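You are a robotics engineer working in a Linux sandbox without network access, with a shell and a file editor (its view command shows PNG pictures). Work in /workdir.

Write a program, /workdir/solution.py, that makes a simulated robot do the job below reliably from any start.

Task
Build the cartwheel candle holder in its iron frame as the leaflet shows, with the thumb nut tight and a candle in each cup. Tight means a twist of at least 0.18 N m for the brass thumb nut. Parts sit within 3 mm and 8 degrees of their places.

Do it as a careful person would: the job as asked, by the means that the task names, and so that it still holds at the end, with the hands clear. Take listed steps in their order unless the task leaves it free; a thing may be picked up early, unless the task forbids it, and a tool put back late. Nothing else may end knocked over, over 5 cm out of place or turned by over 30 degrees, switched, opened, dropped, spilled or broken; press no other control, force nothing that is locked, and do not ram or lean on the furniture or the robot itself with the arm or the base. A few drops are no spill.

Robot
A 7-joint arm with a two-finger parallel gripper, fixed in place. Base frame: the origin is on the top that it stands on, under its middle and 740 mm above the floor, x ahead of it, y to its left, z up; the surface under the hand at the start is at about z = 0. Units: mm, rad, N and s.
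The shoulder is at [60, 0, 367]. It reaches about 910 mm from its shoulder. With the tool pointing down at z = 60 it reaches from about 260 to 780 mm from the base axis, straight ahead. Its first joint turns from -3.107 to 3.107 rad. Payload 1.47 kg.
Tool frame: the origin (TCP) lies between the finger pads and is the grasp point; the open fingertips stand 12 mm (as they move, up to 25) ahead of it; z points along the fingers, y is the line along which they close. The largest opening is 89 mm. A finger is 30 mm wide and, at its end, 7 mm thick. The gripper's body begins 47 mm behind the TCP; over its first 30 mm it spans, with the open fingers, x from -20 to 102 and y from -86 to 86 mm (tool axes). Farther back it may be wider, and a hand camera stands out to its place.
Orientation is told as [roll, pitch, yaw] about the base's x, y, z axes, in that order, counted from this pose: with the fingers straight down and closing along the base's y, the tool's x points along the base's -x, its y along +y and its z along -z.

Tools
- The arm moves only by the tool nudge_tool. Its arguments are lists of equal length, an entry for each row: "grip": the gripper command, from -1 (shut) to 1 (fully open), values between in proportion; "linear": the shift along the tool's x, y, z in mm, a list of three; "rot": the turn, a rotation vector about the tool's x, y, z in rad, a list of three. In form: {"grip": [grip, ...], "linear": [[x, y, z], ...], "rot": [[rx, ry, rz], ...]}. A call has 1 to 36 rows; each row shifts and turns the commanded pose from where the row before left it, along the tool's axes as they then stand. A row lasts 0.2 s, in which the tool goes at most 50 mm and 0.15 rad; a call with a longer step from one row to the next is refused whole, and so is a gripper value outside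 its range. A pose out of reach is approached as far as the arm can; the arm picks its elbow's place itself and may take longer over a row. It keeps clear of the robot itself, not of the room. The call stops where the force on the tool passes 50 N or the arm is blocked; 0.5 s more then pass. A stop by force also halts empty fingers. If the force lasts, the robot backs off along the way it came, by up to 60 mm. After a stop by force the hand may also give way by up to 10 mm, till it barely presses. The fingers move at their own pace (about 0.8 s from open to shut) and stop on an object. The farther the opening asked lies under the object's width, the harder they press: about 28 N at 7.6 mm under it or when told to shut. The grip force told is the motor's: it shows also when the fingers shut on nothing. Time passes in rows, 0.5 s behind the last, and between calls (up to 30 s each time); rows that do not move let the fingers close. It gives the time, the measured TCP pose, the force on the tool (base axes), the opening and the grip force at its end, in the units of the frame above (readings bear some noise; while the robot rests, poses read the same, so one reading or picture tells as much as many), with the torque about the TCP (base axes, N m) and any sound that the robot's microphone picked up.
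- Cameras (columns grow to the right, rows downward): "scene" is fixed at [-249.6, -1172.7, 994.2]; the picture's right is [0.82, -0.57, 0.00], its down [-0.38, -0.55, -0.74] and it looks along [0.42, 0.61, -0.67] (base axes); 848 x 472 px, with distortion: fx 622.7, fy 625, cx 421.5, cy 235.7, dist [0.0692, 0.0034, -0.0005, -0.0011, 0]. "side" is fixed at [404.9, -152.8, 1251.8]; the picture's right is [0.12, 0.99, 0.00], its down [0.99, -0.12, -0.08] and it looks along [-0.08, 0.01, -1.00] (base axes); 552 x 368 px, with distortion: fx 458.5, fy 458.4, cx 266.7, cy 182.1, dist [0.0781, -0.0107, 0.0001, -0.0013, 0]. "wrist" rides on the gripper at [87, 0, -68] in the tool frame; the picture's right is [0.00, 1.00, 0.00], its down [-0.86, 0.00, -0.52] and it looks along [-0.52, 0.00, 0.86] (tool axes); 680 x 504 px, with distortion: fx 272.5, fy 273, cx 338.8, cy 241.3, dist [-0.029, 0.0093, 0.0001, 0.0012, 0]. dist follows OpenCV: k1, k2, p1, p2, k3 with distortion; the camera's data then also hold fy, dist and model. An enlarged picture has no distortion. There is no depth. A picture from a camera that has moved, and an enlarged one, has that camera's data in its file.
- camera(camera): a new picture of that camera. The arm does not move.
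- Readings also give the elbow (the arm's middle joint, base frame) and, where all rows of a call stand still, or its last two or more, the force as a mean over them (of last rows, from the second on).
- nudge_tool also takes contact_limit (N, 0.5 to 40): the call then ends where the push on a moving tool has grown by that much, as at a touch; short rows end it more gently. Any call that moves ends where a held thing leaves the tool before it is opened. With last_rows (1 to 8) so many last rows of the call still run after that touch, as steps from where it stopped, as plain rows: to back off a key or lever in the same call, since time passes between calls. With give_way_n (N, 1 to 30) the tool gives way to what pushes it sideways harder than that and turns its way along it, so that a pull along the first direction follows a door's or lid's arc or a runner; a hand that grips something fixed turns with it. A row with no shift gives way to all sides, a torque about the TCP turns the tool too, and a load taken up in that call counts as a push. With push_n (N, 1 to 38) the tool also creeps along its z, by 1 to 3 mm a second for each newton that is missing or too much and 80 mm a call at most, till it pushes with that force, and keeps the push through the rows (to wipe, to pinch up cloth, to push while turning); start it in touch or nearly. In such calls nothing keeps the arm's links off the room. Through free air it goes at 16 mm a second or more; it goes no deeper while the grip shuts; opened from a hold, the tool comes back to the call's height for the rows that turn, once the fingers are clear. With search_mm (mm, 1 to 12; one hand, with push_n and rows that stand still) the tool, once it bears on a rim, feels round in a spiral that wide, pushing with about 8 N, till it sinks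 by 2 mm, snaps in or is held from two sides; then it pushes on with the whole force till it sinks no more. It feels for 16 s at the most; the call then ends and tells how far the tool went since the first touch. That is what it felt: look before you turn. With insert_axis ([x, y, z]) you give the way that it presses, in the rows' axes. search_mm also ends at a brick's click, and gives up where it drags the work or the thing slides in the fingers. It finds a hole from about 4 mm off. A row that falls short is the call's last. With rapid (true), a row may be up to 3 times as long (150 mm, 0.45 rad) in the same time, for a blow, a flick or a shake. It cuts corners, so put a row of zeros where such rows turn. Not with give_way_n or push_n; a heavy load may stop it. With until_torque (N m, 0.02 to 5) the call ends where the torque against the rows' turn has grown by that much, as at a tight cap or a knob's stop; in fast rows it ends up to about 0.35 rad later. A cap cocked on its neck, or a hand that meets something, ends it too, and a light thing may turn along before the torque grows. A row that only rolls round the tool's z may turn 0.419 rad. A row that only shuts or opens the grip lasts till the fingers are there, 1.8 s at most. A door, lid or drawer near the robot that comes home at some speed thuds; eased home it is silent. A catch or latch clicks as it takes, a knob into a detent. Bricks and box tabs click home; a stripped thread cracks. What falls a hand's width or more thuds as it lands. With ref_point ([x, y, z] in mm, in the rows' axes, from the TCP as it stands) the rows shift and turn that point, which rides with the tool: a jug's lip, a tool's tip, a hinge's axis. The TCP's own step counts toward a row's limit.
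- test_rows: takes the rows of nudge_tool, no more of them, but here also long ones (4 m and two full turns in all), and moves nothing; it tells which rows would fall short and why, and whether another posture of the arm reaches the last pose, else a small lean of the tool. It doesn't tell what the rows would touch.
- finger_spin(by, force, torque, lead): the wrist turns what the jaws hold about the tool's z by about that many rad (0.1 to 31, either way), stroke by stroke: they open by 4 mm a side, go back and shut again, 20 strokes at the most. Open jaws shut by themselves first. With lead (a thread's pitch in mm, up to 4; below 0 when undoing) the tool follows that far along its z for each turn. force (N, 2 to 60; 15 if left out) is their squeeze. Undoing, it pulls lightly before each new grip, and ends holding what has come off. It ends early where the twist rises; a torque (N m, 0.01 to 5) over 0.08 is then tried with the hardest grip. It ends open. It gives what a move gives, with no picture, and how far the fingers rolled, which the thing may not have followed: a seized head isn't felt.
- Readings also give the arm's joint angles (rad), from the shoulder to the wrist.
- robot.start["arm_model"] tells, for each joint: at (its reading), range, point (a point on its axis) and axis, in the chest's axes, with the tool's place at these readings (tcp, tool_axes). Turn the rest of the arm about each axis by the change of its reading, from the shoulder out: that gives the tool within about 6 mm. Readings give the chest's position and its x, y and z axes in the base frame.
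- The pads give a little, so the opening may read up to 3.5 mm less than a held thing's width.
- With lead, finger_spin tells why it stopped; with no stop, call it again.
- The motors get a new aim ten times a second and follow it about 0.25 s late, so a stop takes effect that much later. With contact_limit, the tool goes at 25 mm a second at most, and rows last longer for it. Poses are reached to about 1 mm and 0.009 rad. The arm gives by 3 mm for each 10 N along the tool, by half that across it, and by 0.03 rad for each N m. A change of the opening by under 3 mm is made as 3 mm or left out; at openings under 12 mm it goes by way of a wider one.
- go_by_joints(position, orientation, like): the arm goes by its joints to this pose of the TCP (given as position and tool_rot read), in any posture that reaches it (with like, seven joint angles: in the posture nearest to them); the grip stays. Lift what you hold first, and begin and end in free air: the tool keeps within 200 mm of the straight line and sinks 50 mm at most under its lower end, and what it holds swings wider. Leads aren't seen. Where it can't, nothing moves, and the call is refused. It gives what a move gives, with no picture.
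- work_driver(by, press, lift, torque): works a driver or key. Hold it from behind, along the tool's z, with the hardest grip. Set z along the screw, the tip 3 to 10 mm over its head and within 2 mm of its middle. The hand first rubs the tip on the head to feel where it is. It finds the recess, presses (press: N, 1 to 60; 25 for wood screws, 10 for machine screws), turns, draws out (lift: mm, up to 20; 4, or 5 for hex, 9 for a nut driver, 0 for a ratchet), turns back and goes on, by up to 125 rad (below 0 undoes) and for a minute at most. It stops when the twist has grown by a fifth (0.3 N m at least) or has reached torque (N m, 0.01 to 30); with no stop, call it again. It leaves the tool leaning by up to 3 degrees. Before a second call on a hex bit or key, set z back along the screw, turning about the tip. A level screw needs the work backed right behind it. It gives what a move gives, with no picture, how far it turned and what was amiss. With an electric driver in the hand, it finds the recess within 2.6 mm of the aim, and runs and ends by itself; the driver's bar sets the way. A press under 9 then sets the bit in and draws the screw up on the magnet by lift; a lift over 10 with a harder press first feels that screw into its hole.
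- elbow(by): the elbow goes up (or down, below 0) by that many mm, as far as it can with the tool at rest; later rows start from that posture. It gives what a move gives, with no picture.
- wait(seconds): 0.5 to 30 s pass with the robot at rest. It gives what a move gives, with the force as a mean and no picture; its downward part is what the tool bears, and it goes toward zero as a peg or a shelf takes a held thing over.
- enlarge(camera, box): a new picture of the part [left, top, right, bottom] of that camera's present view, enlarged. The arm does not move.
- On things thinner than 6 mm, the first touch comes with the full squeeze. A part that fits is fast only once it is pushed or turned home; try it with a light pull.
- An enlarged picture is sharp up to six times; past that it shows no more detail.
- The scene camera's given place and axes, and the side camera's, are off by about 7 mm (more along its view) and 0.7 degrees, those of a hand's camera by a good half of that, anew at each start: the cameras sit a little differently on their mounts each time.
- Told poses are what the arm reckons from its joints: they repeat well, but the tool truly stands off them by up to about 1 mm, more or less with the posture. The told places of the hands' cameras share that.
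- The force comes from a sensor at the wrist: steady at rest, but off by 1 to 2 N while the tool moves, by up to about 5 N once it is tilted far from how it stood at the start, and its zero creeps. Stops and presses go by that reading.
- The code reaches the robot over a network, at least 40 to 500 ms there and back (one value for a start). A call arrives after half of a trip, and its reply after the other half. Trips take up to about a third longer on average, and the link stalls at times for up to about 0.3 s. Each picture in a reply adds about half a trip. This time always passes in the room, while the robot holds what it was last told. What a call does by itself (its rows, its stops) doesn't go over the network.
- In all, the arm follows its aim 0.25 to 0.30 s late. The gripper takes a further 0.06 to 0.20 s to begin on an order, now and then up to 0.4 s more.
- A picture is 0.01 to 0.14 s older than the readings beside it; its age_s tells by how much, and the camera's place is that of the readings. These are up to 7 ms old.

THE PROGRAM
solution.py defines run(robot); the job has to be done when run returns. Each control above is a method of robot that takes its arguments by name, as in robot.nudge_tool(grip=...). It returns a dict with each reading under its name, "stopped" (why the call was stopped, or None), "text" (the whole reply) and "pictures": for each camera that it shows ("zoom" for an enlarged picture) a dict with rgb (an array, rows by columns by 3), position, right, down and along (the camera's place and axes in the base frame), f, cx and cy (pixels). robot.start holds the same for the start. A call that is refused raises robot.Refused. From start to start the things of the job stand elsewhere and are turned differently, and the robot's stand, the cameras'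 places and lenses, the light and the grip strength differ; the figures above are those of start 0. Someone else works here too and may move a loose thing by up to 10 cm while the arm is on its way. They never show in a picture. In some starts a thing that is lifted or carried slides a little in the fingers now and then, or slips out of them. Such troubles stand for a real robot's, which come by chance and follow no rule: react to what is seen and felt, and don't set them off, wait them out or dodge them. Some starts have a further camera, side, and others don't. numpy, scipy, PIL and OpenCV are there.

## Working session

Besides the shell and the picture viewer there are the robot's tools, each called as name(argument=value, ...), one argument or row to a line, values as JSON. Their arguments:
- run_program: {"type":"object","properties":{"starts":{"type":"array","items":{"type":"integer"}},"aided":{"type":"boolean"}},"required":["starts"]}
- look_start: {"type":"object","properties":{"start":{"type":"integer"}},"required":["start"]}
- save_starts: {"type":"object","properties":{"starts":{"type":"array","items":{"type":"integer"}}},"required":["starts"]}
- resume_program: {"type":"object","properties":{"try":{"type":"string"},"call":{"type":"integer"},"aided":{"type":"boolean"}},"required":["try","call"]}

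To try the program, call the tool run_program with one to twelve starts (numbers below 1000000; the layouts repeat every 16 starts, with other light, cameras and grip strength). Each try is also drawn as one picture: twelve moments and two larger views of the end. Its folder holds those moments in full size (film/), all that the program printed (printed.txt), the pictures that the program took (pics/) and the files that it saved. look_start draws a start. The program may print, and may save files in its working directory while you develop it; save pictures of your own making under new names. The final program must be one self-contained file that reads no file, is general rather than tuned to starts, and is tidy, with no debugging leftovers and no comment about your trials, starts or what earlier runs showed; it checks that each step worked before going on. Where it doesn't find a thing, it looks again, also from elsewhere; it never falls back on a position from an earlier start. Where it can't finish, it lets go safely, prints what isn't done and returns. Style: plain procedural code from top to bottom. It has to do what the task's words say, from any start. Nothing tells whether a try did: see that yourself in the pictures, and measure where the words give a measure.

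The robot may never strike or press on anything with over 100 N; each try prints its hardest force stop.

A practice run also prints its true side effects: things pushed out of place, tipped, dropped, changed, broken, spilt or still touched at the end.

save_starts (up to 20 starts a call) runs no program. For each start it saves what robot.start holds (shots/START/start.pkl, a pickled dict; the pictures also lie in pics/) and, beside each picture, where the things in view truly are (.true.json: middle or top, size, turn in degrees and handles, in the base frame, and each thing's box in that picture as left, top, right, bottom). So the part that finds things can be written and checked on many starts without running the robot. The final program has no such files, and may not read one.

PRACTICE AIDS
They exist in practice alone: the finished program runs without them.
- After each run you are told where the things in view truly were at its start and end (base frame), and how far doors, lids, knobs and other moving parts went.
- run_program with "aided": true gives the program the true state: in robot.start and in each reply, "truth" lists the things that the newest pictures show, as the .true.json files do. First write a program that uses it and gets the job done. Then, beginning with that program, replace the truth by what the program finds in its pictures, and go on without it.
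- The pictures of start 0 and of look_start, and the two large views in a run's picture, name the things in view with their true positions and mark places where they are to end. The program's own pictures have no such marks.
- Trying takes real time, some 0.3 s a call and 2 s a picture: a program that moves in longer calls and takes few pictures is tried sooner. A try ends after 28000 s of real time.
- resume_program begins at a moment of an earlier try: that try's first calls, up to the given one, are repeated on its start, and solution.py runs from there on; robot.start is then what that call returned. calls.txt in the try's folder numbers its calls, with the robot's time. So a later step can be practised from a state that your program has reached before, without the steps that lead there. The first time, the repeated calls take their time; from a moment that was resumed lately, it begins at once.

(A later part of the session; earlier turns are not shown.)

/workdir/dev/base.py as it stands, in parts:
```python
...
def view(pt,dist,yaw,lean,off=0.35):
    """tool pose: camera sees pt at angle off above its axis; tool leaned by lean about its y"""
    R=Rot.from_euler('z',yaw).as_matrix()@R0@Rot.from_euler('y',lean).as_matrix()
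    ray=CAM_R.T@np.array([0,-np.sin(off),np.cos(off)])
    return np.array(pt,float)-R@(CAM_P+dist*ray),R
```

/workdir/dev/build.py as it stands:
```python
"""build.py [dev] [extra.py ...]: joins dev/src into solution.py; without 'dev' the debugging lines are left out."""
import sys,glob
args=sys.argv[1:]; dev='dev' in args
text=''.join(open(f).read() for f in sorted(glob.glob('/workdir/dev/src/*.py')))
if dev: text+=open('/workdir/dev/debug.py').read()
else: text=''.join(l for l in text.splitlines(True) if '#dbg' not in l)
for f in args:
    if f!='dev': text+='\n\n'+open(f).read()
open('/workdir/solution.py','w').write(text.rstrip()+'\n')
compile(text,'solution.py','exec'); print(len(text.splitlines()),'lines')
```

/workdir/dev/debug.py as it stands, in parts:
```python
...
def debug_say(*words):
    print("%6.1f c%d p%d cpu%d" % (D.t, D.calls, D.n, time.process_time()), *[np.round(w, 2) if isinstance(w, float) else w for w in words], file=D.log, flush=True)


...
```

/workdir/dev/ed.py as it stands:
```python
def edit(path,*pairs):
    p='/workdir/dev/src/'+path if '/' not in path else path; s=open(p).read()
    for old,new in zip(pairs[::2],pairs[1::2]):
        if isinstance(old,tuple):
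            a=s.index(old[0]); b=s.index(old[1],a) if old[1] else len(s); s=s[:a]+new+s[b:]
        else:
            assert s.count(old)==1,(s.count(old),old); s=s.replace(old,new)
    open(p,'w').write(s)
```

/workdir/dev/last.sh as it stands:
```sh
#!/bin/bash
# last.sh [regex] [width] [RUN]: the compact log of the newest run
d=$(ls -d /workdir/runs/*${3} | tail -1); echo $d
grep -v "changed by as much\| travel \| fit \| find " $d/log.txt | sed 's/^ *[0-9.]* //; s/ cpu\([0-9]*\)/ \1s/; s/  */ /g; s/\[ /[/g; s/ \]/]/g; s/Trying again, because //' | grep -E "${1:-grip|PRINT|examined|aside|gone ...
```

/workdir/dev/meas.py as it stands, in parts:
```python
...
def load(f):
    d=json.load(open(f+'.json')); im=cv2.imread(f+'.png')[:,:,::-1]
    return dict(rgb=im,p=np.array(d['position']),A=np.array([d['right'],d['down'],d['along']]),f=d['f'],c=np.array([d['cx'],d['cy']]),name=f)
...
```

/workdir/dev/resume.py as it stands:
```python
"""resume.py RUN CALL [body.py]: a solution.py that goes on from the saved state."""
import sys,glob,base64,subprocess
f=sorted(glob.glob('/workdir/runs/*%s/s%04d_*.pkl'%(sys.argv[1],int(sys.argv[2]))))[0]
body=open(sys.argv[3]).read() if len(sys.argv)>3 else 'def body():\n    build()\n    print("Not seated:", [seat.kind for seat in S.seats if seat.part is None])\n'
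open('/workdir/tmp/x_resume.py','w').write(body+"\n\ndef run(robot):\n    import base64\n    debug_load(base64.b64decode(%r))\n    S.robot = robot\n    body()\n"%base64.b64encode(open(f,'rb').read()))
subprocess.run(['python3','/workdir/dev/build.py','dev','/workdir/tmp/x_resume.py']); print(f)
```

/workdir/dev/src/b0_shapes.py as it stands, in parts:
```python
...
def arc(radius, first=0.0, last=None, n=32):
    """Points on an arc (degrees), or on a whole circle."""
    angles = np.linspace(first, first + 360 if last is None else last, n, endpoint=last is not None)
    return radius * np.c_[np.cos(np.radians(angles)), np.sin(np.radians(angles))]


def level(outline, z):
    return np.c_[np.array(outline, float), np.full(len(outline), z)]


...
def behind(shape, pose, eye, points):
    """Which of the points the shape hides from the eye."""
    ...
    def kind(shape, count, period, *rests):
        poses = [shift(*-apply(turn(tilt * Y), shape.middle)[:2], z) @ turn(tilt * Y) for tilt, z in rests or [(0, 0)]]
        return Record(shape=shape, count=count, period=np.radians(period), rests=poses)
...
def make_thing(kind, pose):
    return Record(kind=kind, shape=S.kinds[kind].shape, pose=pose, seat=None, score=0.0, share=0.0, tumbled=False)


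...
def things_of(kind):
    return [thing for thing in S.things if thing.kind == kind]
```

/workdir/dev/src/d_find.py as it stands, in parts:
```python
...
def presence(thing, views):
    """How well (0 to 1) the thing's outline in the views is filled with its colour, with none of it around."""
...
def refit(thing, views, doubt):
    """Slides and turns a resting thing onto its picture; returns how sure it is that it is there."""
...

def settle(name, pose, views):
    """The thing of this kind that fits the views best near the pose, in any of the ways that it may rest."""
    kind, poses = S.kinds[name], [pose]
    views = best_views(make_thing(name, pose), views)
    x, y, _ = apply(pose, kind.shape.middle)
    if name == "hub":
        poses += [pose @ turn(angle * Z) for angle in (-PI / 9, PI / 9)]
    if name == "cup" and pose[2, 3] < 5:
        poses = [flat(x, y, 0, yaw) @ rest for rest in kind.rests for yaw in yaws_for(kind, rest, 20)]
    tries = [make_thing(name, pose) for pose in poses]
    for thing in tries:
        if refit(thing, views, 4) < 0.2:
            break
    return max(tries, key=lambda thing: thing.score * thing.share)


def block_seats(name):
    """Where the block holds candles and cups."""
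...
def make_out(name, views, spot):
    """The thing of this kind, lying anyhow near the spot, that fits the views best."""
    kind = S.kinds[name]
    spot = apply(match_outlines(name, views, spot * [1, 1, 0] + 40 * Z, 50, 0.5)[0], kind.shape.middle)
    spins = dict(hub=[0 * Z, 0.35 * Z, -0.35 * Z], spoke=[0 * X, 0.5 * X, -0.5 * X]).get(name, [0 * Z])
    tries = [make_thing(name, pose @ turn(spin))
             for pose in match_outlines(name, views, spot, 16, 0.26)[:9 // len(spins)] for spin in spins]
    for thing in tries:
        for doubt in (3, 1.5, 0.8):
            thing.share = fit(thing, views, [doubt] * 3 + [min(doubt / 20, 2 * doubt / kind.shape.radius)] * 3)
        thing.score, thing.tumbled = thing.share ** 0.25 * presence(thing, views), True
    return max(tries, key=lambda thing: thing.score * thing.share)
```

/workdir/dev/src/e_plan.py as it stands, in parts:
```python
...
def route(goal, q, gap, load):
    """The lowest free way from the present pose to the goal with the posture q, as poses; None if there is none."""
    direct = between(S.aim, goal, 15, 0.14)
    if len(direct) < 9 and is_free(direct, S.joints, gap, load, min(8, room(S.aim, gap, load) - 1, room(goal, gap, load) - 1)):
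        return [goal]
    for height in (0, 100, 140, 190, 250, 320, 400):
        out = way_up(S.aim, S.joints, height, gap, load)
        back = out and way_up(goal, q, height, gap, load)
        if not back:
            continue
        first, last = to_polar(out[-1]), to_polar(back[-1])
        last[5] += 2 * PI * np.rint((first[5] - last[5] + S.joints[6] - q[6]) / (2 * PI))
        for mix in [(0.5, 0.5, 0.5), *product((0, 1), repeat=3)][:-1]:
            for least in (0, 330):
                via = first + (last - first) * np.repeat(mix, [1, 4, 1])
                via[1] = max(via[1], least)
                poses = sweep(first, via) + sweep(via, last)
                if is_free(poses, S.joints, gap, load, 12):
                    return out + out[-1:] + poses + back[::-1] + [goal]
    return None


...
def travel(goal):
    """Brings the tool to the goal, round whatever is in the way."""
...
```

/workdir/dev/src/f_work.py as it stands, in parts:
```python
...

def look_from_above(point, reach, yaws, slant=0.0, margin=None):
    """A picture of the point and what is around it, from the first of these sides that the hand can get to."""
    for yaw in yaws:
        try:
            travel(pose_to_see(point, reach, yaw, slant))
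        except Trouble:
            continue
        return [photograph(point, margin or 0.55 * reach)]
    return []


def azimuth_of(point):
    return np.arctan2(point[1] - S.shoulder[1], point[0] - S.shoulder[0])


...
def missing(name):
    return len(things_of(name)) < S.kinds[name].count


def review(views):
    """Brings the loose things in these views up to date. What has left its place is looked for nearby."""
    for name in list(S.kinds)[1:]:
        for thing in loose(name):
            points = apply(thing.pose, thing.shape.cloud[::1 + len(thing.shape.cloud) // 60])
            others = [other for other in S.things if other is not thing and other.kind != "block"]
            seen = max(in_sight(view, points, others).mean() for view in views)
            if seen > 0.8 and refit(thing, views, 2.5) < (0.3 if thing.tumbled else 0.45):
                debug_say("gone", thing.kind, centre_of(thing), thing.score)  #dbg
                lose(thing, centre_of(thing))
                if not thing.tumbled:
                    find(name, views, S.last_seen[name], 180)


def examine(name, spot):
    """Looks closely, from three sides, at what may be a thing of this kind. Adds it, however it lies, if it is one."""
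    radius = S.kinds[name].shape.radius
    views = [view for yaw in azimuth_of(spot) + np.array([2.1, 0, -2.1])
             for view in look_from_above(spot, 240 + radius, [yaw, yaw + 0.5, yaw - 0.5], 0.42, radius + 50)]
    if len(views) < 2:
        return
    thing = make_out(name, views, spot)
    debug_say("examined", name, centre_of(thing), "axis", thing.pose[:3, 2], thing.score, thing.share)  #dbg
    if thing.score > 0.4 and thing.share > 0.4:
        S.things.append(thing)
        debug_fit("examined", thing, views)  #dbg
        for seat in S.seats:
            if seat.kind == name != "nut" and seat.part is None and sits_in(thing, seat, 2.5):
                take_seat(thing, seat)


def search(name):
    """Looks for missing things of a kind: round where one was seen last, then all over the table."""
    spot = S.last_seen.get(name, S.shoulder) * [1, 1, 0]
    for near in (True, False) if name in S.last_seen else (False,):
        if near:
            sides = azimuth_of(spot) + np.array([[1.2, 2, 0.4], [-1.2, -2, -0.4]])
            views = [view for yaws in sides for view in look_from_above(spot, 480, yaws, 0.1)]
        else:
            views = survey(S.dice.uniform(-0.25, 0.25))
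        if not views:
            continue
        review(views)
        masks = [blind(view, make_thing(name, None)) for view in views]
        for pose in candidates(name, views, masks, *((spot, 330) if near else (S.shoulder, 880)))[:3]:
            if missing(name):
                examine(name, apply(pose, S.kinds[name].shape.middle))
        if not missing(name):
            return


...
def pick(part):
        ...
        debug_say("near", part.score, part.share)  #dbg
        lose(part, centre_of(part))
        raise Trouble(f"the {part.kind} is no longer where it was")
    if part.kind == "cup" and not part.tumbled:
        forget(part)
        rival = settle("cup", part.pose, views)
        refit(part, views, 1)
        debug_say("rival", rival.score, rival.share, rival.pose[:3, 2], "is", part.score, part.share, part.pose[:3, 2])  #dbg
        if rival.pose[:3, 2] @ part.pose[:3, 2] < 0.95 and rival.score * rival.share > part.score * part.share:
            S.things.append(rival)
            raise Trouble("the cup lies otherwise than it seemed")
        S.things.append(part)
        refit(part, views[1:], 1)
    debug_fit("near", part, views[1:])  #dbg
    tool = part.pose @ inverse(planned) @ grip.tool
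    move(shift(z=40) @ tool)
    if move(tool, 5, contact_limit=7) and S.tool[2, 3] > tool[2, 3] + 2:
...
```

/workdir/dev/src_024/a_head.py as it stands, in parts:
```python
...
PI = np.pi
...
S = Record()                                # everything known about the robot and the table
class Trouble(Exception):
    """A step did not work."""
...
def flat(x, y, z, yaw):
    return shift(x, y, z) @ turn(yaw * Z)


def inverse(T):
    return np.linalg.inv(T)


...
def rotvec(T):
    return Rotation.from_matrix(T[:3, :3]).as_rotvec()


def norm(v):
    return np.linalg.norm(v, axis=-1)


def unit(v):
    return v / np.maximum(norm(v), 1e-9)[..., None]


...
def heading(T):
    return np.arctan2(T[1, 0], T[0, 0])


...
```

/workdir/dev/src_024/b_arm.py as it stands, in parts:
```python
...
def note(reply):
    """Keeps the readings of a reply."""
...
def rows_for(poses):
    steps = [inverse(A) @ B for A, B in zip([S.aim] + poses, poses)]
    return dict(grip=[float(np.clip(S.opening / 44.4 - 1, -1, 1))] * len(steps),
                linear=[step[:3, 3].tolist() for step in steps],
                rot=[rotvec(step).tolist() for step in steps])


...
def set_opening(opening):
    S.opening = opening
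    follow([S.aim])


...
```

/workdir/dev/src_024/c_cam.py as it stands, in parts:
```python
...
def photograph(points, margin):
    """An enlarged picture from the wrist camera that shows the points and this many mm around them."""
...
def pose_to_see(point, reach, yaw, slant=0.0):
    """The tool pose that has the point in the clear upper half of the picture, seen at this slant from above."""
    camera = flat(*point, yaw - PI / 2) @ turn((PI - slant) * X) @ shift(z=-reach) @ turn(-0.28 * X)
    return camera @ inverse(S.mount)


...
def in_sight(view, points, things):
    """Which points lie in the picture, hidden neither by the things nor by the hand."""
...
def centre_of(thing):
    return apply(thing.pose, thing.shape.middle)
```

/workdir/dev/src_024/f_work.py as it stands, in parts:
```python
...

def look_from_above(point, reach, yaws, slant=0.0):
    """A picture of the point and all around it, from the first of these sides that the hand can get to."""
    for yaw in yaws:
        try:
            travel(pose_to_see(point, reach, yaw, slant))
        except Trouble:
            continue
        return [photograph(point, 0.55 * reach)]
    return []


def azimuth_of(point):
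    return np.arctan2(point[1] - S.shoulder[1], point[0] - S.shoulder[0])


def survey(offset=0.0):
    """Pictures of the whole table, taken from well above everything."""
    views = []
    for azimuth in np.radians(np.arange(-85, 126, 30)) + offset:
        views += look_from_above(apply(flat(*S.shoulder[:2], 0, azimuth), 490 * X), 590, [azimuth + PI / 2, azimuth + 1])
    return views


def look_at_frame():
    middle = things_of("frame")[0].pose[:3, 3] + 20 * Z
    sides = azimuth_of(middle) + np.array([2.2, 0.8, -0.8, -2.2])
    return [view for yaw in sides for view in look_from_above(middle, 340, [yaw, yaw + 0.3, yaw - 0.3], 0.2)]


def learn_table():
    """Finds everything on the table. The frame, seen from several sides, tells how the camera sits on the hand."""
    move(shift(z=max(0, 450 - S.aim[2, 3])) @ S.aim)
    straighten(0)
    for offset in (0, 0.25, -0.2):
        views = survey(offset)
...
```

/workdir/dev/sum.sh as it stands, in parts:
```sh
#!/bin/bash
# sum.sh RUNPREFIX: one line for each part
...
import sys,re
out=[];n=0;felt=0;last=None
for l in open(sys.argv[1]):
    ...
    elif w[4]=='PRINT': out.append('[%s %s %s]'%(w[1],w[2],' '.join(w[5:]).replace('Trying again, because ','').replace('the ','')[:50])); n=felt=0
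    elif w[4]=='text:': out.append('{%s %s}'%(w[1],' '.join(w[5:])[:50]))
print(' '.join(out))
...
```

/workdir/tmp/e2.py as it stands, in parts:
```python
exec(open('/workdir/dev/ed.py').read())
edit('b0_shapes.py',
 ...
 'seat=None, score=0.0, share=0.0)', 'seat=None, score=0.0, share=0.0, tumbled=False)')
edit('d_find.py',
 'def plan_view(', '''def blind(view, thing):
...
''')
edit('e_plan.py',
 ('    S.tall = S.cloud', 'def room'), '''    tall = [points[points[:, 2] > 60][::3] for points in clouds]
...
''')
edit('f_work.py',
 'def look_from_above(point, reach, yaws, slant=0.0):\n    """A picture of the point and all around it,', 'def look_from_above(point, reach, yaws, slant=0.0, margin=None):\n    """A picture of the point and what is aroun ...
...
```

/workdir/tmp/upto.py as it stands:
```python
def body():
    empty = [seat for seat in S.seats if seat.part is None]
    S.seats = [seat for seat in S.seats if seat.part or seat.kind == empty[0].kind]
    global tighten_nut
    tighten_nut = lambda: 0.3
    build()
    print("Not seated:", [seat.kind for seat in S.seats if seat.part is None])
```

View /workdir/tmp/m.png

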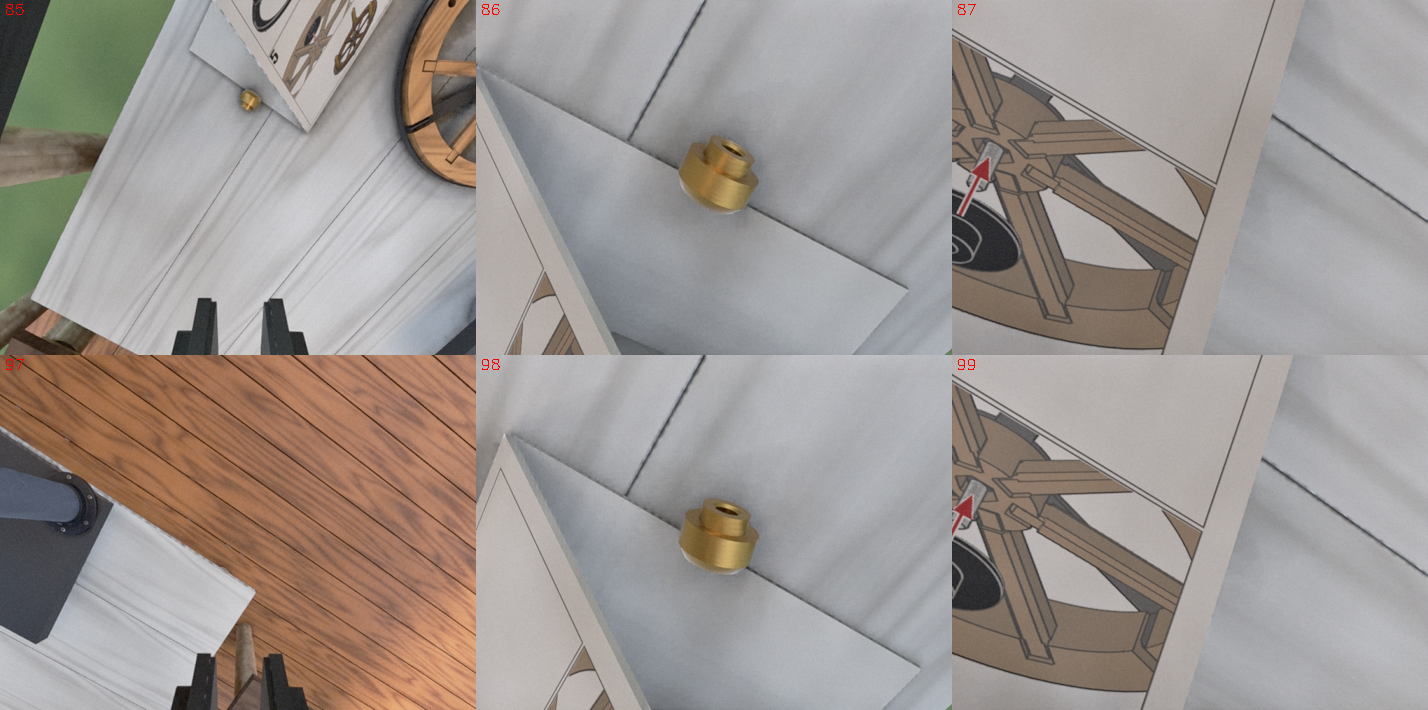

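```bash
cd /workdir; cat > tmp/e3.py <<'E'
exec(open('/workdir/dev/ed.py').read())
edit('f_work.py',
('def look_from_above(', 'def azimuth_of'), '''def look_from_above(point, reach, yaws, slant=0.0):
    """A picture of the point and what is around it, from the first of these sides that the hand can get to."""
    for yaw in yaws:
        try:
            travel(pose_to_see(point, reach, yaw, slant))
        except Trouble:
            continue
        return [photograph(point, 0.55 * reach)]
    return []


def look_around(point, radius):
    """Three close pictures of the point, from sides that lie well apart and from which little hides it."""
    marks = np.vstack([level(point[:2] + arc(min(radius, 30), n=8), z) for z in (12, 25, 45)])
    options, views = [], []
    for slant, yaw in product((-0.35, 0.1, 0.45, 0.75), np.arange(0, 2 * PI, PI / 6)):
        T = pose_to_see(point, 240 + radius, yaw, slant)
        eye = (T @ S.mount)[:3, 3]
        hidden = np.any([behind(thing.shape, thing.pose, eye, marks) for thing in S.things], 0).mean()
        options.append(Record(tool=T, side=unit(eye - point), apart=0.7, cost=2 * hidden + 0.3 * abs(slant - 0.3)))
    while options and len(views) < 3:
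        options.sort(key=lambda option: option.apart - option.cost - 0.08 * norm(rotvec(inverse(S.aim) @ option.tool)))
        best = options.pop()
        try:
            travel(best.tool)
        except Trouble:
            continue
        views.append(photograph(point, radius + 50))
        for option in options:
            option.apart = min(option.apart, norm(option.side - best.side))
    return views


''',
('''    radius = S.kinds[name].shape.radius
    views = [view for yaw in azimuth_of(spot)''', '    if len(views) < 2'), '''    views = look_around(spot, S.kinds[name].shape.radius)
''',
'''            if missing(name):
                raise Trouble(f"a {name} is not to be seen")
''','''            if missing(name):
                S.failures += 3
                raise Trouble(f"a {name} is not to be seen")
''')
E
python3 tmp/e3.py; python3 dev/resume.py 024_start4 289 tmp/upto.py
```

```text
1734 lines
/workdir/runs/024_start4/s0289_nut.pkl
```

resume_program(
  try="024_start4",
  call=289,
)

```text
start 4: the program ran to its end; ended at 815 s after 105 calls; force stops 0; side effects: none; picture: runs/026_start4/film.png
truly, at the start (base frame, mm): iron wheel frame middle [344.0, -193.0, 32.0], turned 2.0 degrees; curved rim piece middle [300.0, 14.0, 13.0], turned 90.0 degrees; brass candle cup middle [46.0, -282.0, 18.0], turned -81.0 degrees; beeswax candle middle [425.0, -411.0, 56.0], turned -86.0 degrees; curved rim piece middle [300.0, 82.0, 13.0], turned 90.0 degrees; brass candle cup middle [168.0, -708.0, 18.0], turned 164.0 degrees; beeswax candle middle [431.0, -491.0, 56.0], turned -86.0 degrees; curved rim piece middle [296.0, 186.0, 13.0], turned 96.0 degrees; brass candle cup middle [536.0, -578.0, 18.0], turned 115.0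 degrees; beeswax candle middle [436.0, -571.0, 56.0], turned -86.0 degrees; slotted wheel hub middle [283.0, 365.0, 13.0], turned -169.0 degrees; wheel spoke middle [81.0, -414.0, 8.0], turned -120.0 degrees; wheel spoke middle [468.0, -711.0, 8.0], turned 143.0 degrees; wheel spoke middle [218.0, -433.0, 8.0], turned 27.0 degrees; wheel spoke middle [230.0, -538.0, 8.0], turned 0.0 degrees; wheel spoke middle [164.0, -502.0, 8.0], turned -175.0 degrees
truly, at the end (base frame, mm): iron wheel frame middle [344.0, -193.0, 32.0], turned 2.0 degrees; curved rim piece middle [298.0, -282.0, 26.0], turned -117.0 degrees; brass candle cup middle [46.0, -282.0, 18.0], turned -81.0 degrees; beeswax candle middle [425.0, -411.0, 56.0], turned -86.0 degrees; curved rim piece middle [290.0, -109.0, 26.0], turned 123.0 degrees; brass candle cup middle [168.0, -708.0, 18.0], turned 164.0 degrees; beeswax candle middle [431.0, -491.0, 56.0], turned -86.0 degrees; curved rim piece middle [444.0, -189.0, 26.0], turned 2.0 degrees; brass candle cup middle [536.0, -578.0, 18.0], turned 115.0 degrees; beeswax candle middle [436.0, -571.0, 56.0], turned -86.0 degrees; slotted wheel hub middle [344.0, -193.0, 26.0], turned 61.0 degrees; wheel spoke middle [404.0, -156.0, 32.0], turned 32.0 degrees; wheel spoke middle [407.0, -226.0, 32.0], turned 153.0 degrees; wheel spoke middle [347.0, -263.0, 32.0], turned 93.0 degrees; wheel spoke middle [341.0, -123.0, 32.0], turned -87.0 degrees; wheel spoke middle [284.0, -232.0, 32.0], turned -147.0 degrees
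Trying again, because the arm did not get where it should.
Not seated: []
```

```bash
cd /workdir; dev/last.sh | head -40
```

```text
/workdir/runs/026_start4
c300 p88 14s examined nut [606.87 22.16 14.86] axis [0.08 -0.99 0.08] 0.77 0.63
c300 p88 15s grip nut [606.87 22.16 14.86] cost 20.66 play 18 [-0.7 -0.1 1.56]
c302 p89 15s gone cup [166.9 -712.08 16.79] 0.37
c302 p89 17s grip nut [606.7 22.57 14.86] cost 20.66 play 18 [-0.7 -0.1 1.57]
c307 p90 18s gap 27.8 off [-0.18 0.31 0.42] share 0.84
c308 p90 18s aside nut [509.53 95.5 13.98] axis [-0.87 -0.5 0.] slant 0.63
c323 p95 29s examined nut [501.04 92.71 14.65] axis [-0.87 -0.5 0.06] 0.81 0.68
c323 p95 31s grip nut [501.04 92.71 14.65] cost 13.06 play 18 [0.22 -0.68 -2.82]
c325 p96 32s grip nut [501.3 92.33 14.65] cost 12.98 play 18 [0.24 -0.67 -2.81]
c330 p97 33s gap 28.1 off [0.56 -0.01 -0.01] share 0.89
c331 p97 33s aside nut [470. 190. 7.72] axis [0. 0. 1.] slant 0.8
c338 p97 34s PRINT the arm did not get where it should.
c350 p102 46s examined nut [470.19 190.13 12.91] axis [0.01 0.15 0.99] 0.78 0.58
c350 p102 46s grip nut [470.19 190.13 12.91] cost 1.22 play 18 [-0.13 0.07 0.92]
c352 p103 46s grip nut [470.32 190.53 12.91] cost 1.74 play 18 [-0.13 0.07 0.98]
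c357 p104 46s gap 27.8 off [-0.11 -0.42 -0.14] share 0.46
c395 p109 49s seated? 0.65 0.9 [0.82 0.86 5.6] 0.01
c395 p109 49s PRINT Not seated: []
```

```bash
cd /workdir; ls runs | tail -3; grep -n "def look_around" dev/src/f_work.py; dev/last.sh "." 150 | sed -n 1,60p
```

```text
024_start6
025_start4
026_start4
14:def look_around(point, radius):
/workdir/runs/026_start4
c300 p88 14s examined nut [606.87 22.16 14.86] axis [0.08 -0.99 0.08] 0.77 0.63
c300 p88 15s grip nut [606.87 22.16 14.86] cost 20.66 play 18 [-0.7 -0.1 1.56]
c302 p89 15s gone cup [166.9 -712.08 16.79] 0.37
c302 p89 17s grip nut [606.7 22.57 14.86] cost 20.66 play 18 [-0.7 -0.1 1.57]
c307 p90 18s gap 27.8 off [-0.18 0.31 0.42] share 0.84
c308 p90 18s aside nut [509.53 95.5 13.98] axis [-0.87 -0.5 0.] slant 0.63
c323 p95 29s examined nut [501.04 92.71 14.65] axis [-0.87 -0.5 0.06] 0.81 0.68
c323 p95 31s grip nut [501.04 92.71 14.65] cost 13.06 play 18 [0.22 -0.68 -2.82]
c325 p96 32s grip nut [501.3 92.33 14.65] cost 12.98 play 18 [0.24 -0.67 -2.81]
c330 p97 33s gap 28.1 off [0.56 -0.01 -0.01] share 0.89
c331 p97 33s aside nut [470. 190. 7.72] axis [0. 0. 1.] slant 0.8
c338 p97 34s PRINT the arm did not get where it should.
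c350 p102 46s examined nut [470.19 190.13 12.91] axis [0.01 0.15 0.99] 0.78 0.58
c350 p102 46s grip nut [470.19 190.13 12.91] cost 1.22 play 18 [-0.13 0.07 0.92]
c352 p103 46s grip nut [470.32 190.53 12.91] cost 1.74 play 18 [-0.13 0.07 0.98]
c357 p104 46s gap 27.8 off [-0.11 -0.42 -0.14] share 0.46
c362 p106 47s held 0.74 [-1.31 -0.17 2.01] [5.37 39.64 -0.25] gap 27.8
c362 p106 48s frame 0.81 [0.41 0.21 0.46] [-2.93 1.43 0.44]
c363 p106 48s astray 5.82 left [0.96 -0.05 0.4] [0.46 -1.96 -0.12]
c365 p106 48s down (0, 0) [0.06 -0.85 11.1] [0.2 0.1 -0.5]
c369 p106 48s down [1.2 0.] [1.26 0.95 10.6] [0. 0.2 -0.1]
c373 p106 48s down [0. 1.2] [0.06 0.35 9.2] [-1.4 1.3 -1.2]
c377 p106 48s down [-1.2 0.] [-1.24 0.15 9.2] [1. 1.9 -1.1]
c381 p106 48s down [-0. -1.2] [0.26 -1.35 10.3] [0.1 0.3 -0.5]
c386 p108 48s held 0.76 [0.86 -0.12 -1.18] [-4.2 -31.18 0.53] gap 27.8
c386 p108 49s frame 0.83 [-0.36 0.24 0.84] [-3.25 1.64 -0.64]
c387 p108 49s astray 5.13 left [-0.2 -0.93 0.76] [-0.75 -4.21 -2.06]
c389 p108 49s down (0, 0) [0.2 -0.23 9.16] [-0.3 -0.1 -0.2]
c395 p109 49s frame 0.75 [0.68 -0.31 0.78] [0.19 5.44 2.14]
c395 p109 49s seated? 0.65 0.9 [0.82 0.86 5.6] 0.01
c395 p109 49s PRINT Not seated: []
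```

```bash
cd /workdir; cat > tmp/e4.py <<'E'
exec(open('/workdir/dev/ed.py').read())
edit('d_find.py',
'''    return max(tries, key=lambda thing: thing.score * thing.share)


def block_seats''','''    return max(tries, key=merit)


def block_seats''',
'''def settle(name''','''def merit(thing):
    return thing.score * thing.share


def settle(name''',
('''        thing.score, thing.tumbled = thing.share''',None),
'''        thing.score, thing.tumbled = thing.share ** 0.25 * presence(thing, views), True
    best = max(tries, key=merit)
    x, y, z = centre_of(best)
    axis = best.pose[:3, 2]
    yaw = heading(best.pose) if kind.period else np.arctan2(axis[1], axis[0])
    resting = [make_thing(name, flat(x, y, 0, yaw) @ rest) for rest in kind.rests]
    for thing in resting:
        if abs(centre_of(thing)[2] - z) < 4 and (name == "spoke" or thing.pose[:3, 2] @ axis > 0.95):
            if refit(thing, views, 1.5) > 0.9 * best.score and thing.share > 0.9 * best.share:
                return thing
    return best
''')
edit('e_plan.py','(0, 100, 140, 190, 250, 320, 400)','(0, 85, 100, 120, 145, 190, 250, 320, 400)')
edit('f_work.py',
'''            seen = max(in_sight(view, points, others).mean() for view in views)
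            if seen > 0.8 and refit(thing, views, 2.5) <''',
'''            steep = [view for view in views if unit((view.tool @ S.mount)[:3, 3] - points[0])[2] > 0.6]
            seen = max((in_sight(view, points, others).mean() for view in steep), default=0)
            if seen > 0.8 and refit(thing, steep, 2.5) <''',
'rival.score * rival.share > part.score * part.share','merit(rival) > merit(part)')
E
python3 tmp/e4.py
cat > tmp/drops.py <<'E'
# practice only: the program itself lets go of parts on the way
DROP = Record(rng=None, chance=dict(rim=.3, hub=.6, spoke=.25, washer=.7, nut=.7, cup=.4, candle=.4), salt=1, just=False)
_follow = follow


def follow(poses, **options):
    import sys
    if S.load is not None and len(poses) > 8 and sys._getframe(1).f_code.co_name == "travel" and sys._getframe(2).f_code.co_name == "put_in" and not S.failures:
        if DROP.rng is None:
            DROP.rng = np.random.default_rng([DROP.salt, int(abs(things_of("frame")[0].pose[0, 3]))])
        if DROP.rng.random() < DROP.chance[S.load.kind]:
            k = int(DROP.rng.integers(4, len(poses) - 1))
            if k > 30:
                _follow(poses[:k - 30])
            some = poses[max(0, k - 30):k + 1]
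            rows = rows_for(some)
            rows["grip"][-4:] = [(S.width + 5) / 44.4 - 1] * 4
            note(S.robot.nudge_tool(**rows))
            S.aim = S.tool
            set_opening(S.opening)
            debug_say("DROP", S.load.kind, "row", k, "of", len(poses), "at", (some[-2] @ S.held)[:3, 3], "gap", S.gap)
            return "dropped on purpose"
    return _follow(poses, **options)
E
sed -i "s/    elif w\[4\]=='text:'/    elif w[4]=='DROP': out.append('\\\\n<DROP %s %s %s>'%(w[1],w[2],w[5]))\n    elif w[4]=='text:'/" dev/sum.sh
sed -i 's/grip|PRINT|examined/DROP|grip|PRINT|examined/' dev/last.sh
python3 dev/resume.py 024_start5 270 tmp/upto.py
```

```text
1746 lines
/workdir/runs/024_start5/s0270_nut.pkl
```

resume_program(
  try="024_start5",
  call=270,
)

```text
start 5: the program ran to its end; ended at 931 s after 105 calls; force stops 0; side effects: none; picture: runs/027_start5/film.png
truly, at the start (base frame, mm): iron wheel frame middle [287.0, -193.0, 32.0], turned 3.0 degrees; curved rim piece middle [300.0, 14.0, 13.0], turned 90.0 degrees; brass candle cup middle [362.0, -385.0, 17.0], turned -22.0 degrees; beeswax candle middle [453.0, -424.0, 56.0], turned -85.0 degrees; curved rim piece middle [300.0, 82.0, 13.0], turned 90.0 degrees; brass candle cup middle [404.0, -667.0, 18.0], turned -1.0 degrees; beeswax candle middle [460.0, -503.0, 56.0], turned -85.0 degrees; curved rim piece middle [267.0, 167.0, 13.0], turned 87.0 degrees; brass candle cup middle [221.0, -754.0, 18.0], turned -45.0 degrees; beeswax candle middle [467.0, -583.0, 56.0], turned -85.0 degrees; slotted wheel hub middle [204.0, 274.0, 13.0], turned -104.0 degrees; wheel spoke middle [90.0, -396.0, 8.0], turned 110.0 degrees; wheel spoke middle [199.0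, -435.0, 8.0], turned -9.0 degrees; wheel spoke middle [175.0, -483.0, 8.0], turned 8.0 degrees; wheel spoke middle [266.0, -544.0, 8.0], turned 5.0 degrees; wheel spoke middle [112.0, -691.0, 8.0], turned 122.0 degrees
truly, at the end (base frame, mm): iron wheel frame middle [287.0, -191.0, 32.0], turned 3.0 degrees; curved rim piece middle [232.0, -107.0, 26.0], turned 123.0 degrees; brass candle cup middle [362.0, -385.0, 17.0], turned -22.0 degrees; beeswax candle middle [453.0, -424.0, 56.0], turned -85.0 degrees; curved rim piece middle [241.0, -280.0, 26.0], turned -118.0 degrees; brass candle cup middle [404.0, -667.0, 18.0], turned -1.0 degrees; beeswax candle middle [460.0, -503.0, 56.0], turned -85.0 degrees; curved rim piece middle [386.0, -187.0, 26.0], turned 2.0 degrees; brass candle cup middle [221.0, -754.0, 18.0], turned -45.0 degrees; beeswax candle middle [467.0, -583.0, 56.0], turned -85.0 degrees; slotted wheel hub middle [287.0, -191.0, 26.0], turned 123.0 degrees; wheel spoke middle [225.0, -159.0, 32.0], turned 153.0 degrees; wheel spoke middle [283.0, -121.0, 32.0], turned -87.0 degrees; wheel spoke middle [228.0, -229.0, 32.0], turned 33.0 degrees; wheel spoke middle [346.0, -153.0, 32.0], turned 32.0 degrees; wheel spoke middle [349.0, -224.0, 32.0], turned 152.0 degrees
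Trying again, because the arm was stopped on its way: stopped in row 33: the held thing left the tool; the commanded pose is now the measured one.
Trying again, because there is no free way.
Not seated: []
```

```bash
cd /workdir; dev/last.sh | head -40
```

```text
/workdir/runs/027_start5
c281 p82 11s examined nut [351.79 299.06 13.74] axis [-0.96 0.27 0.07] 0.8 0.66
c281 p82 13s grip nut [351.79 299.06 13.74] cost 12.99 play 18 [-0.62 -0.33 2.04]
c283 p83 14s grip nut [351.35 299.31 13.74] cost 13.0 play 18 [-0.62 -0.33 2.03]
c288 p84 14s gap 28.0 off [0.17 -0.23 0.47] share 0.81
c289 p84 16s aside nut [299.8 379.8 7.34] axis [0. 0. 1.] slant 0.8
c305 p89 33s examined nut [301.06 379.78 11.] axis [0. 0. 1.] 0.89 0.87
c305 p89 34s grip nut [301.06 379.78 11.] cost 0.46 play 18 [0. -0. -0.42]
c307 p90 34s grip nut [300.85 379.85 11.] cost 0.75 play 18 [0. -0. -0.42]
c312 p91 34s gap 27.5 off [-0.18 0.53 -0.52] share 0.85
c314 p91 35s PRINT the arm was stopped on its way: stopped in row 33: the held thing left the tool; the commanded pose is now
c331 p96 46s examined nut [333.84 57.51 14.02] axis [-0.81 -0.11 0.58] 0.87 0.82
c331 p96 48s grip nut [333.84 57.51 14.02] cost 12.58 play 18 [0.02 -0.56 2.95]
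c333 p97 50s grip nut [334.27 57.55 14.02] cost 13.36 play 18 [-0.1 -0.55 3.14]
c338 p98 50s gap 27.5 off [-0.18 0.14 -0.11] share 0.92
c339 p98 50s aside nut [409.8 289.8 1.85] axis [0. 0. 1.] slant 0.4
c339 p98 67s PRINT there is no free way.
c340 p98 67s aside nut [399.8 279.8 1.85] axis [0. 0. 1.] slant 0.4
c355 p103 76s examined nut [399.49 280.38 11.] axis [0. 0. 1.] 0.89 0.84
c355 p103 76s grip nut [399.49 280.38 11.] cost 0.56 play 18 [0. -0. 1.57]
c357 p104 77s grip nut [399.96 280.54 11.] cost 0.8 play 18 [0. -0. 1.31]
c362 p105 77s gap 27.5 off [-0.07 -0.17 -0.12] share 0.79
c376 p108 79s seated? 0.71 0.9 [-0.31 0.57 6.59] 0.01
c376 p108 79s PRINT Not seated: []
```

```bash
cd /workdir; python3 dev/build.py dev tmp/drops.py
```

```text
1755 lines
```

run_program(
  starts=[7,8,9,10],
)

```text
start 7: the program crashed; ended at 6 s after 3 calls; force stops 0; side effects: none; picture: runs/028_start7/film.png
truly, at the start (base frame, mm): iron wheel frame middle [329.0, -210.0, 32.0], turned 4.0 degrees; curved rim piece middle [300.0, 14.0, 13.0], turned 90.0 degrees; brass candle cup middle [316.0, -455.0, 17.0], turned 82.0 degrees; beeswax candle middle [430.0, -435.0, 56.0], turned -90.0 degrees; curved rim piece middle [325.0, 106.0, 13.0], turned 97.0 degrees; brass candle cup middle [504.0, -438.0, 18.0], turned 5.0 degrees; beeswax candle middle [430.0, -515.0, 56.0], turned -90.0 degrees; curved rim piece middle [537.0, 307.0, 13.0], turned -13.0 degrees; brass candle cup middle [457.0, -664.0, 18.0], turned 149.0 degrees; beeswax candle middle [430.0, -595.0, 56.0], turned -90.0 degrees; slotted wheel hub middle [216.0, 413.0, 13.0], turned -6.0 degrees; wheel spoke middle [129.0, -541.0, 8.0], turned 78.0 degrees; wheel spoke middle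 [81.0, -241.0, 8.0], turned 136.0 degrees; wheel spoke middle [235.0, -447.0, 8.0], turned 122.0 degrees; wheel spoke middle [221.0, -566.0, 8.0], turned 4.0 degrees; wheel spoke middle [166.0, -740.0, 8.0], turned 51.0 degrees
truly, at the end (base frame, mm): iron wheel frame middle [329.0, -210.0, 32.0], turned 4.0 degrees; curved rim piece middle [300.0, 14.0, 13.0], turned 90.0 degrees; brass candle cup middle [316.0, -455.0, 17.0], turned 82.0 degrees; beeswax candle middle [430.0, -435.0, 56.0], turned -90.0 degrees; curved rim piece middle [325.0, 106.0, 13.0], turned 97.0 degrees; brass candle cup middle [504.0, -438.0, 18.0], turned 5.0 degrees; beeswax candle middle [430.0, -515.0, 56.0], turned -90.0 degrees; curved rim piece middle [537.0, 307.0, 13.0], turned -13.0 degrees; brass candle cup middle [457.0, -664.0, 18.0], turned 149.0 degrees; beeswax candle middle [430.0, -595.0, 56.0], turned -90.0 degrees; slotted wheel hub middle [216.0, 413.0, 13.0], turned -6.0 degrees; wheel spoke middle [129.0, -541.0, 8.0], turned 78.0 degrees; wheel spoke middle [81.0, -241.0, 8.0], turned 136.0 degrees; wheel spoke middle [235.0, -447.0, 8.0], turned 122.0 degrees; wheel spoke middle [221.0, -566.0, 8.0], turned 4.0 degrees; wheel spoke middle [166.0, -740.0, 8.0], turned 51.0 degrees
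Traceback (most recent call last):
  File "solution.py", line 1628, in run
    learn_table()
    ~~~~~~~~~~~^^
  File "solution.py", line 1185, in learn_table
    views = survey(offset)
  File "solution.py", line 1170, in survey
    views += look_from_above(apply(flat(*S.shoulder[:2], 0, azimuth), 490 * X), 590, [azimuth + PI / 2, azimuth + 1])
             ~~~~~~~~~~~~~~~^^^^^^^^^^^^^^^^^^^^^^^^^^^^^^^^^^^^^^^^^^^^^^^^^^^^^^^^^^^^^^^^^^^^^^^^^^^^^^^^^^^^^^^^^
  File "solution.py", line 1133, in look_from_above
    travel(pose_to_see(point, reach, yaw, slant))
    ~~~~~~^^^^^^^^^^^^^^^^^^^^^^^^^^^^^^^^^^^^^^^
  File "solution.py", line 976, in travel
    map_obstacles(S.load)
    ~~~~~~~~~~~~~^^^^^^^^
  File "solution.py", line 859, in map_obstacles
    S.mast, S.tall = tall[0][norm(tall[0][:, :2] - S.shoulder[:2]) > 70], np.vstack(tall[1:])
                                                                          ~~~~~~~~~^^^^^^^^^^
ValueError: need at least one array to concatenate

start 8: the program crashed; ended at 6 s after 3 calls; force stops 0; side effects: none; picture: runs/028_start8/film.png
truly, at the start (base frame, mm): iron wheel frame middle [290.0, 148.0, 32.0], turned 45.0 degrees; curved rim piece middle [133.0, 282.0, 13.0], turned 136.0 degrees; brass candle cup middle [388.0, -26.0, 18.0], turned -12.0 degrees; beeswax candle middle [511.0, 80.0, 56.0], turned -43.0 degrees; curved rim piece middle [84.0, 340.0, 13.0], turned 135.0 degrees; brass candle cup middle [521.0, -26.0, 28.0], turned -43.0 degrees; beeswax candle middle [569.0, 25.0, 56.0], turned -43.0 degrees; curved rim piece middle [21.0, 416.0, 13.0], turned 132.0 degrees; brass candle cup middle [289.0, -116.0, 18.0], turned -41.0 degrees; beeswax candle middle [628.0, -30.0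, 56.0], turned -43.0 degrees; slotted wheel hub middle [-5.0, 667.0, 13.0], turned 123.0 degrees; wheel spoke middle [550.0, -299.0, 8.0], turned -169.0 degrees; wheel spoke middle [402.0, -140.0, 8.0], turned 80.0 degrees; wheel spoke middle [621.0, -204.0, 8.0], turned -100.0 degrees; wheel spoke middle [645.0, 172.0, 8.0], turned -15.0 degrees; wheel spoke middle [378.0, -280.0, 8.0], turned -176.0 degrees
truly, at the end (base frame, mm): iron wheel frame middle [290.0, 148.0, 32.0], turned 45.0 degrees; curved rim piece middle [133.0, 282.0, 13.0], turned 136.0 degrees; brass candle cup middle [388.0, -26.0, 18.0], turned -12.0 degrees; beeswax candle middle [511.0, 80.0, 56.0], turned -43.0 degrees; curved rim piece middle [84.0, 340.0, 13.0], turned 135.0 degrees; brass candle cup middle [521.0, -26.0, 28.0], turned -43.0 degrees; beeswax candle middle [569.0, 25.0, 56.0], turned -43.0 degrees; curved rim piece middle [21.0, 416.0, 13.0], turned 132.0 degrees; brass candle cup middle [289.0, -116.0, 18.0], turned -41.0 degrees; beeswax candle middle [628.0, -30.0, 56.0], turned -43.0 degrees; slotted wheel hub middle [-5.0, 667.0, 13.0], turned 123.0 degrees; wheel spoke middle [550.0, -299.0, 8.0], turned -169.0 degrees; wheel spoke middle [402.0, -140.0, 8.0], turned 80.0 degrees; wheel spoke middle [621.0, -204.0, 8.0], turned -100.0 degrees; wheel spoke middle [645.0, 172.0, 8.0], turned -15.0 degrees; wheel spoke middle [378.0, -280.0, 8.0], turned -176.0 degrees
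Traceback (most recent call last):
  File "solution.py", line 1628, in run
    learn_table()
    ~~~~~~~~~~~^^
  File "solution.py", line 1185, in learn_table
    views = survey(offset)
  File "solution.py", line 1170, in survey
    views += look_from_above(apply(flat(*S.shoulder[:2], 0, azimuth), 490 * X), 590, [azimuth + PI / 2, azimuth + 1])
             ~~~~~~~~~~~~~~~^^^^^^^^^^^^^^^^^^^^^^^^^^^^^^^^^^^^^^^^^^^^^^^^^^^^^^^^^^^^^^^^^^^^^^^^^^^^^^^^^^^^^^^^^
  File "solution.py", line 1133, in look_from_above
    travel(pose_to_see(point, reach, yaw, slant))
    ~~~~~~^^^^^^^^^^^^^^^^^^^^^^^^^^^^^^^^^^^^^^^
  File "solution.py", line 976, in travel
    map_obstacles(S.load)
    ~~~~~~~~~~~~~^^^^^^^^
  File "solution.py", line 859, in map_obstacles
    S.mast, S.tall = tall[0][norm(tall[0][:, :2] - S.shoulder[:2]) > 70], np.vstack(tall[1:])
                                                                          ~~~~~~~~~^^^^^^^^^^
ValueError: need at least one array to concatenate

start 9: the program crashed; ended at 6 s after 3 calls; force stops 0; side effects: none; picture: runs/028_start9/film.png
truly, at the start (base frame, mm): iron wheel frame middle [343.0, -233.0, 32.0], turned 1.0 degrees; curved rim piece middle [255.0, -6.0, 13.0], turned 89.0 degrees; brass candle cup middle [275.0, -618.0, 18.0], turned 142.0 degrees; beeswax candle middle [430.0, -435.0, 56.0], turned -90.0 degrees; curved rim piece middle [300.0, 82.0, 13.0], turned 90.0 degrees; brass candle cup middle [103.0, -552.0, 18.0], turned 177.0 degrees; beeswax candle middle [430.0, -515.0, 56.0], turned -90.0 degrees; curved rim piece middle [303.0, 161.0, 13.0], turned 92.0 degrees; brass candle cup middle [416.0, -743.0, 18.0], turned 58.0 degrees; beeswax candle middle [430.0,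 -595.0, 56.0], turned -90.0 degrees; slotted wheel hub middle [489.0, 282.0, 13.0], turned 98.0 degrees; wheel spoke middle [238.0, -404.0, 8.0], turned -1.0 degrees; wheel spoke middle [254.0, -469.0, 8.0], turned 0.0 degrees; wheel spoke middle [91.0, -346.0, 8.0], turned 129.0 degrees; wheel spoke middle [512.0, -521.0, 8.0], turned 78.0 degrees; wheel spoke middle [178.0, -714.0, 8.0], turned 149.0 degrees
truly, at the end (base frame, mm): iron wheel frame middle [343.0, -233.0, 32.0], turned 1.0 degrees; curved rim piece middle [255.0, -6.0, 13.0], turned 89.0 degrees; brass candle cup middle [275.0, -618.0, 18.0], turned 142.0 degrees; beeswax candle middle [430.0, -435.0, 56.0], turned -90.0 degrees; curved rim piece middle [300.0, 82.0, 13.0], turned 90.0 degrees; brass candle cup middle [103.0, -552.0, 18.0], turned 177.0 degrees; beeswax candle middle [430.0, -515.0, 56.0], turned -90.0 degrees; curved rim piece middle [303.0, 161.0, 13.0], turned 92.0 degrees; brass candle cup middle [416.0, -743.0, 18.0], turned 58.0 degrees; beeswax candle middle [430.0, -595.0, 56.0], turned -90.0 degrees; slotted wheel hub middle [489.0, 282.0, 13.0], turned 98.0 degrees; wheel spoke middle [238.0, -404.0, 8.0], turned -1.0 degrees; wheel spoke middle [254.0, -469.0, 8.0], turned 0.0 degrees; wheel spoke middle [91.0, -346.0, 8.0], turned 129.0 degrees; wheel spoke middle [512.0, -521.0, 8.0], turned 78.0 degrees; wheel spoke middle [178.0, -714.0, 8.0], turned 149.0 degrees
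Traceback (most recent call last):
  File "solution.py", line 1628, in run
    learn_table()
    ~~~~~~~~~~~^^
  File "solution.py", line 1185, in learn_table
    views = survey(offset)
  File "solution.py", line 1170, in survey
    views += look_from_above(apply(flat(*S.shoulder[:2], 0, azimuth), 490 * X), 590, [azimuth + PI / 2, azimuth + 1])
             ~~~~~~~~~~~~~~~^^^^^^^^^^^^^^^^^^^^^^^^^^^^^^^^^^^^^^^^^^^^^^^^^^^^^^^^^^^^^^^^^^^^^^^^^^^^^^^^^^^^^^^^^
  File "solution.py", line 1133, in look_from_above
    travel(pose_to_see(point, reach, yaw, slant))
    ~~~~~~^^^^^^^^^^^^^^^^^^^^^^^^^^^^^^^^^^^^^^^
  File "solution.py", line 976, in travel
    map_obstacles(S.load)
    ~~~~~~~~~~~~~^^^^^^^^
  File "solution.py", line 859, in map_obstacles
    S.mast, S.tall = tall[0][norm(tall[0][:, :2] - S.shoulder[:2]) > 70], np.vstack(tall[1:])
                                                                          ~~~~~~~~~^^^^^^^^^^
ValueError: need at least one array to concatenate

start 10: the program crashed; ended at 7 s after 3 calls; force stops 0; side effects: none; picture: runs/028_start10/film.png
truly, at the start (base frame, mm): iron wheel frame middle [283.0, 126.0, 32.0], turned 39.0 degrees; curved rim piece middle [132.0, 292.0, 13.0], turned 135.0 degrees; brass candle cup middle [738.0, 123.0, 18.0], turned 100.0 degrees; beeswax candle middle [541.0, 67.0, 56.0], turned -45.0 degrees; curved rim piece middle [84.0, 340.0, 13.0], turned 135.0 degrees; brass candle cup middle [794.0, -2.0, 18.0], turned 41.0 degrees; beeswax candle middle [598.0, 11.0, 56.0], turned -45.0 degrees; curved rim piece middle [36.0, 388.0, 13.0], turned 135.0 degrees; brass candle cup middle [605.0, -95.0, 28.0], turned -45.0 degrees; beeswax candle middle [654.0, -46.0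, 56.0], turned -45.0 degrees; slotted wheel hub middle [-200.0, 408.0, 13.0], turned 92.0 degrees; wheel spoke middle [449.0, -110.0, 8.0], turned 35.0 degrees; wheel spoke middle [648.0, -231.0, 8.0], turned -89.0 degrees; wheel spoke middle [402.0, -40.0, 8.0], turned -127.0 degrees; wheel spoke middle [284.0, -181.0, 8.0], turned -40.0 degrees; wheel spoke middle [525.0, -155.0, 8.0], turned 169.0 degrees
truly, at the end (base frame, mm): iron wheel frame middle [283.0, 126.0, 32.0], turned 39.0 degrees; curved rim piece middle [132.0, 292.0, 13.0], turned 135.0 degrees; brass candle cup middle [738.0, 123.0, 18.0], turned 100.0 degrees; beeswax candle middle [541.0, 67.0, 56.0], turned -45.0 degrees; curved rim piece middle [84.0, 340.0, 13.0], turned 135.0 degrees; brass candle cup middle [794.0, -2.0, 18.0], turned 41.0 degrees; beeswax candle middle [598.0, 11.0, 56.0], turned -45.0 degrees; curved rim piece middle [36.0, 388.0, 13.0], turned 135.0 degrees; brass candle cup middle [605.0, -95.0, 28.0], turned -45.0 degrees; beeswax candle middle [654.0, -46.0, 56.0], turned -45.0 degrees; slotted wheel hub middle [-200.0, 408.0, 13.0], turned 92.0 degrees; wheel spoke middle [449.0, -110.0, 8.0], turned 35.0 degrees; wheel spoke middle [648.0, -231.0, 8.0], turned -89.0 degrees; wheel spoke middle [402.0, -40.0, 8.0], turned -127.0 degrees; wheel spoke middle [284.0, -181.0, 8.0], turned -40.0 degrees; wheel spoke middle [525.0, -155.0, 8.0], turned 169.0 degrees
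Traceback (most recent call last):
  File "solution.py", line 1628, in run
    learn_table()
    ~~~~~~~~~~~^^
  File "solution.py", line 1185, in learn_table
    views = survey(offset)
  File "solution.py", line 1170, in survey
    views += look_from_above(apply(flat(*S.shoulder[:2], 0, azimuth), 490 * X), 590, [azimuth + PI / 2, azimuth + 1])
             ~~~~~~~~~~~~~~~^^^^^^^^^^^^^^^^^^^^^^^^^^^^^^^^^^^^^^^^^^^^^^^^^^^^^^^^^^^^^^^^^^^^^^^^^^^^^^^^^^^^^^^^^
  File "solution.py", line 1133, in look_from_above
    travel(pose_to_see(point, reach, yaw, slant))
    ~~~~~~^^^^^^^^^^^^^^^^^^^^^^^^^^^^^^^^^^^^^^^
  File "solution.py", line 976, in travel
    map_obstacles(S.load)
    ~~~~~~~~~~~~~^^^^^^^^
  File "solution.py", line 859, in map_obstacles
    S.mast, S.tall = tall[0][norm(tall[0][:, :2] - S.shoulder[:2]) > 70], np.vstack(tall[1:])
                                                                          ~~~~~~~~~^^^^^^^^^^
ValueError: need at least one array to concatenate
```

```bash
cd /workdir; dev/sum.sh 028 | cut -c1-700
```

```text
== 028_start10

== 028_start7

== 028_start8

== 028_start9
```

```bash
cd /workdir; python3 - <<'E'
exec(open('/workdir/dev/ed.py').read())
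edit('e_plan.py','np.vstack(tall[1:])','np.vstack([tall[0][:0], *tall[1:]])')
E
python3 dev/build.py dev tmp/drops.py
```

```text
1755 lines
```

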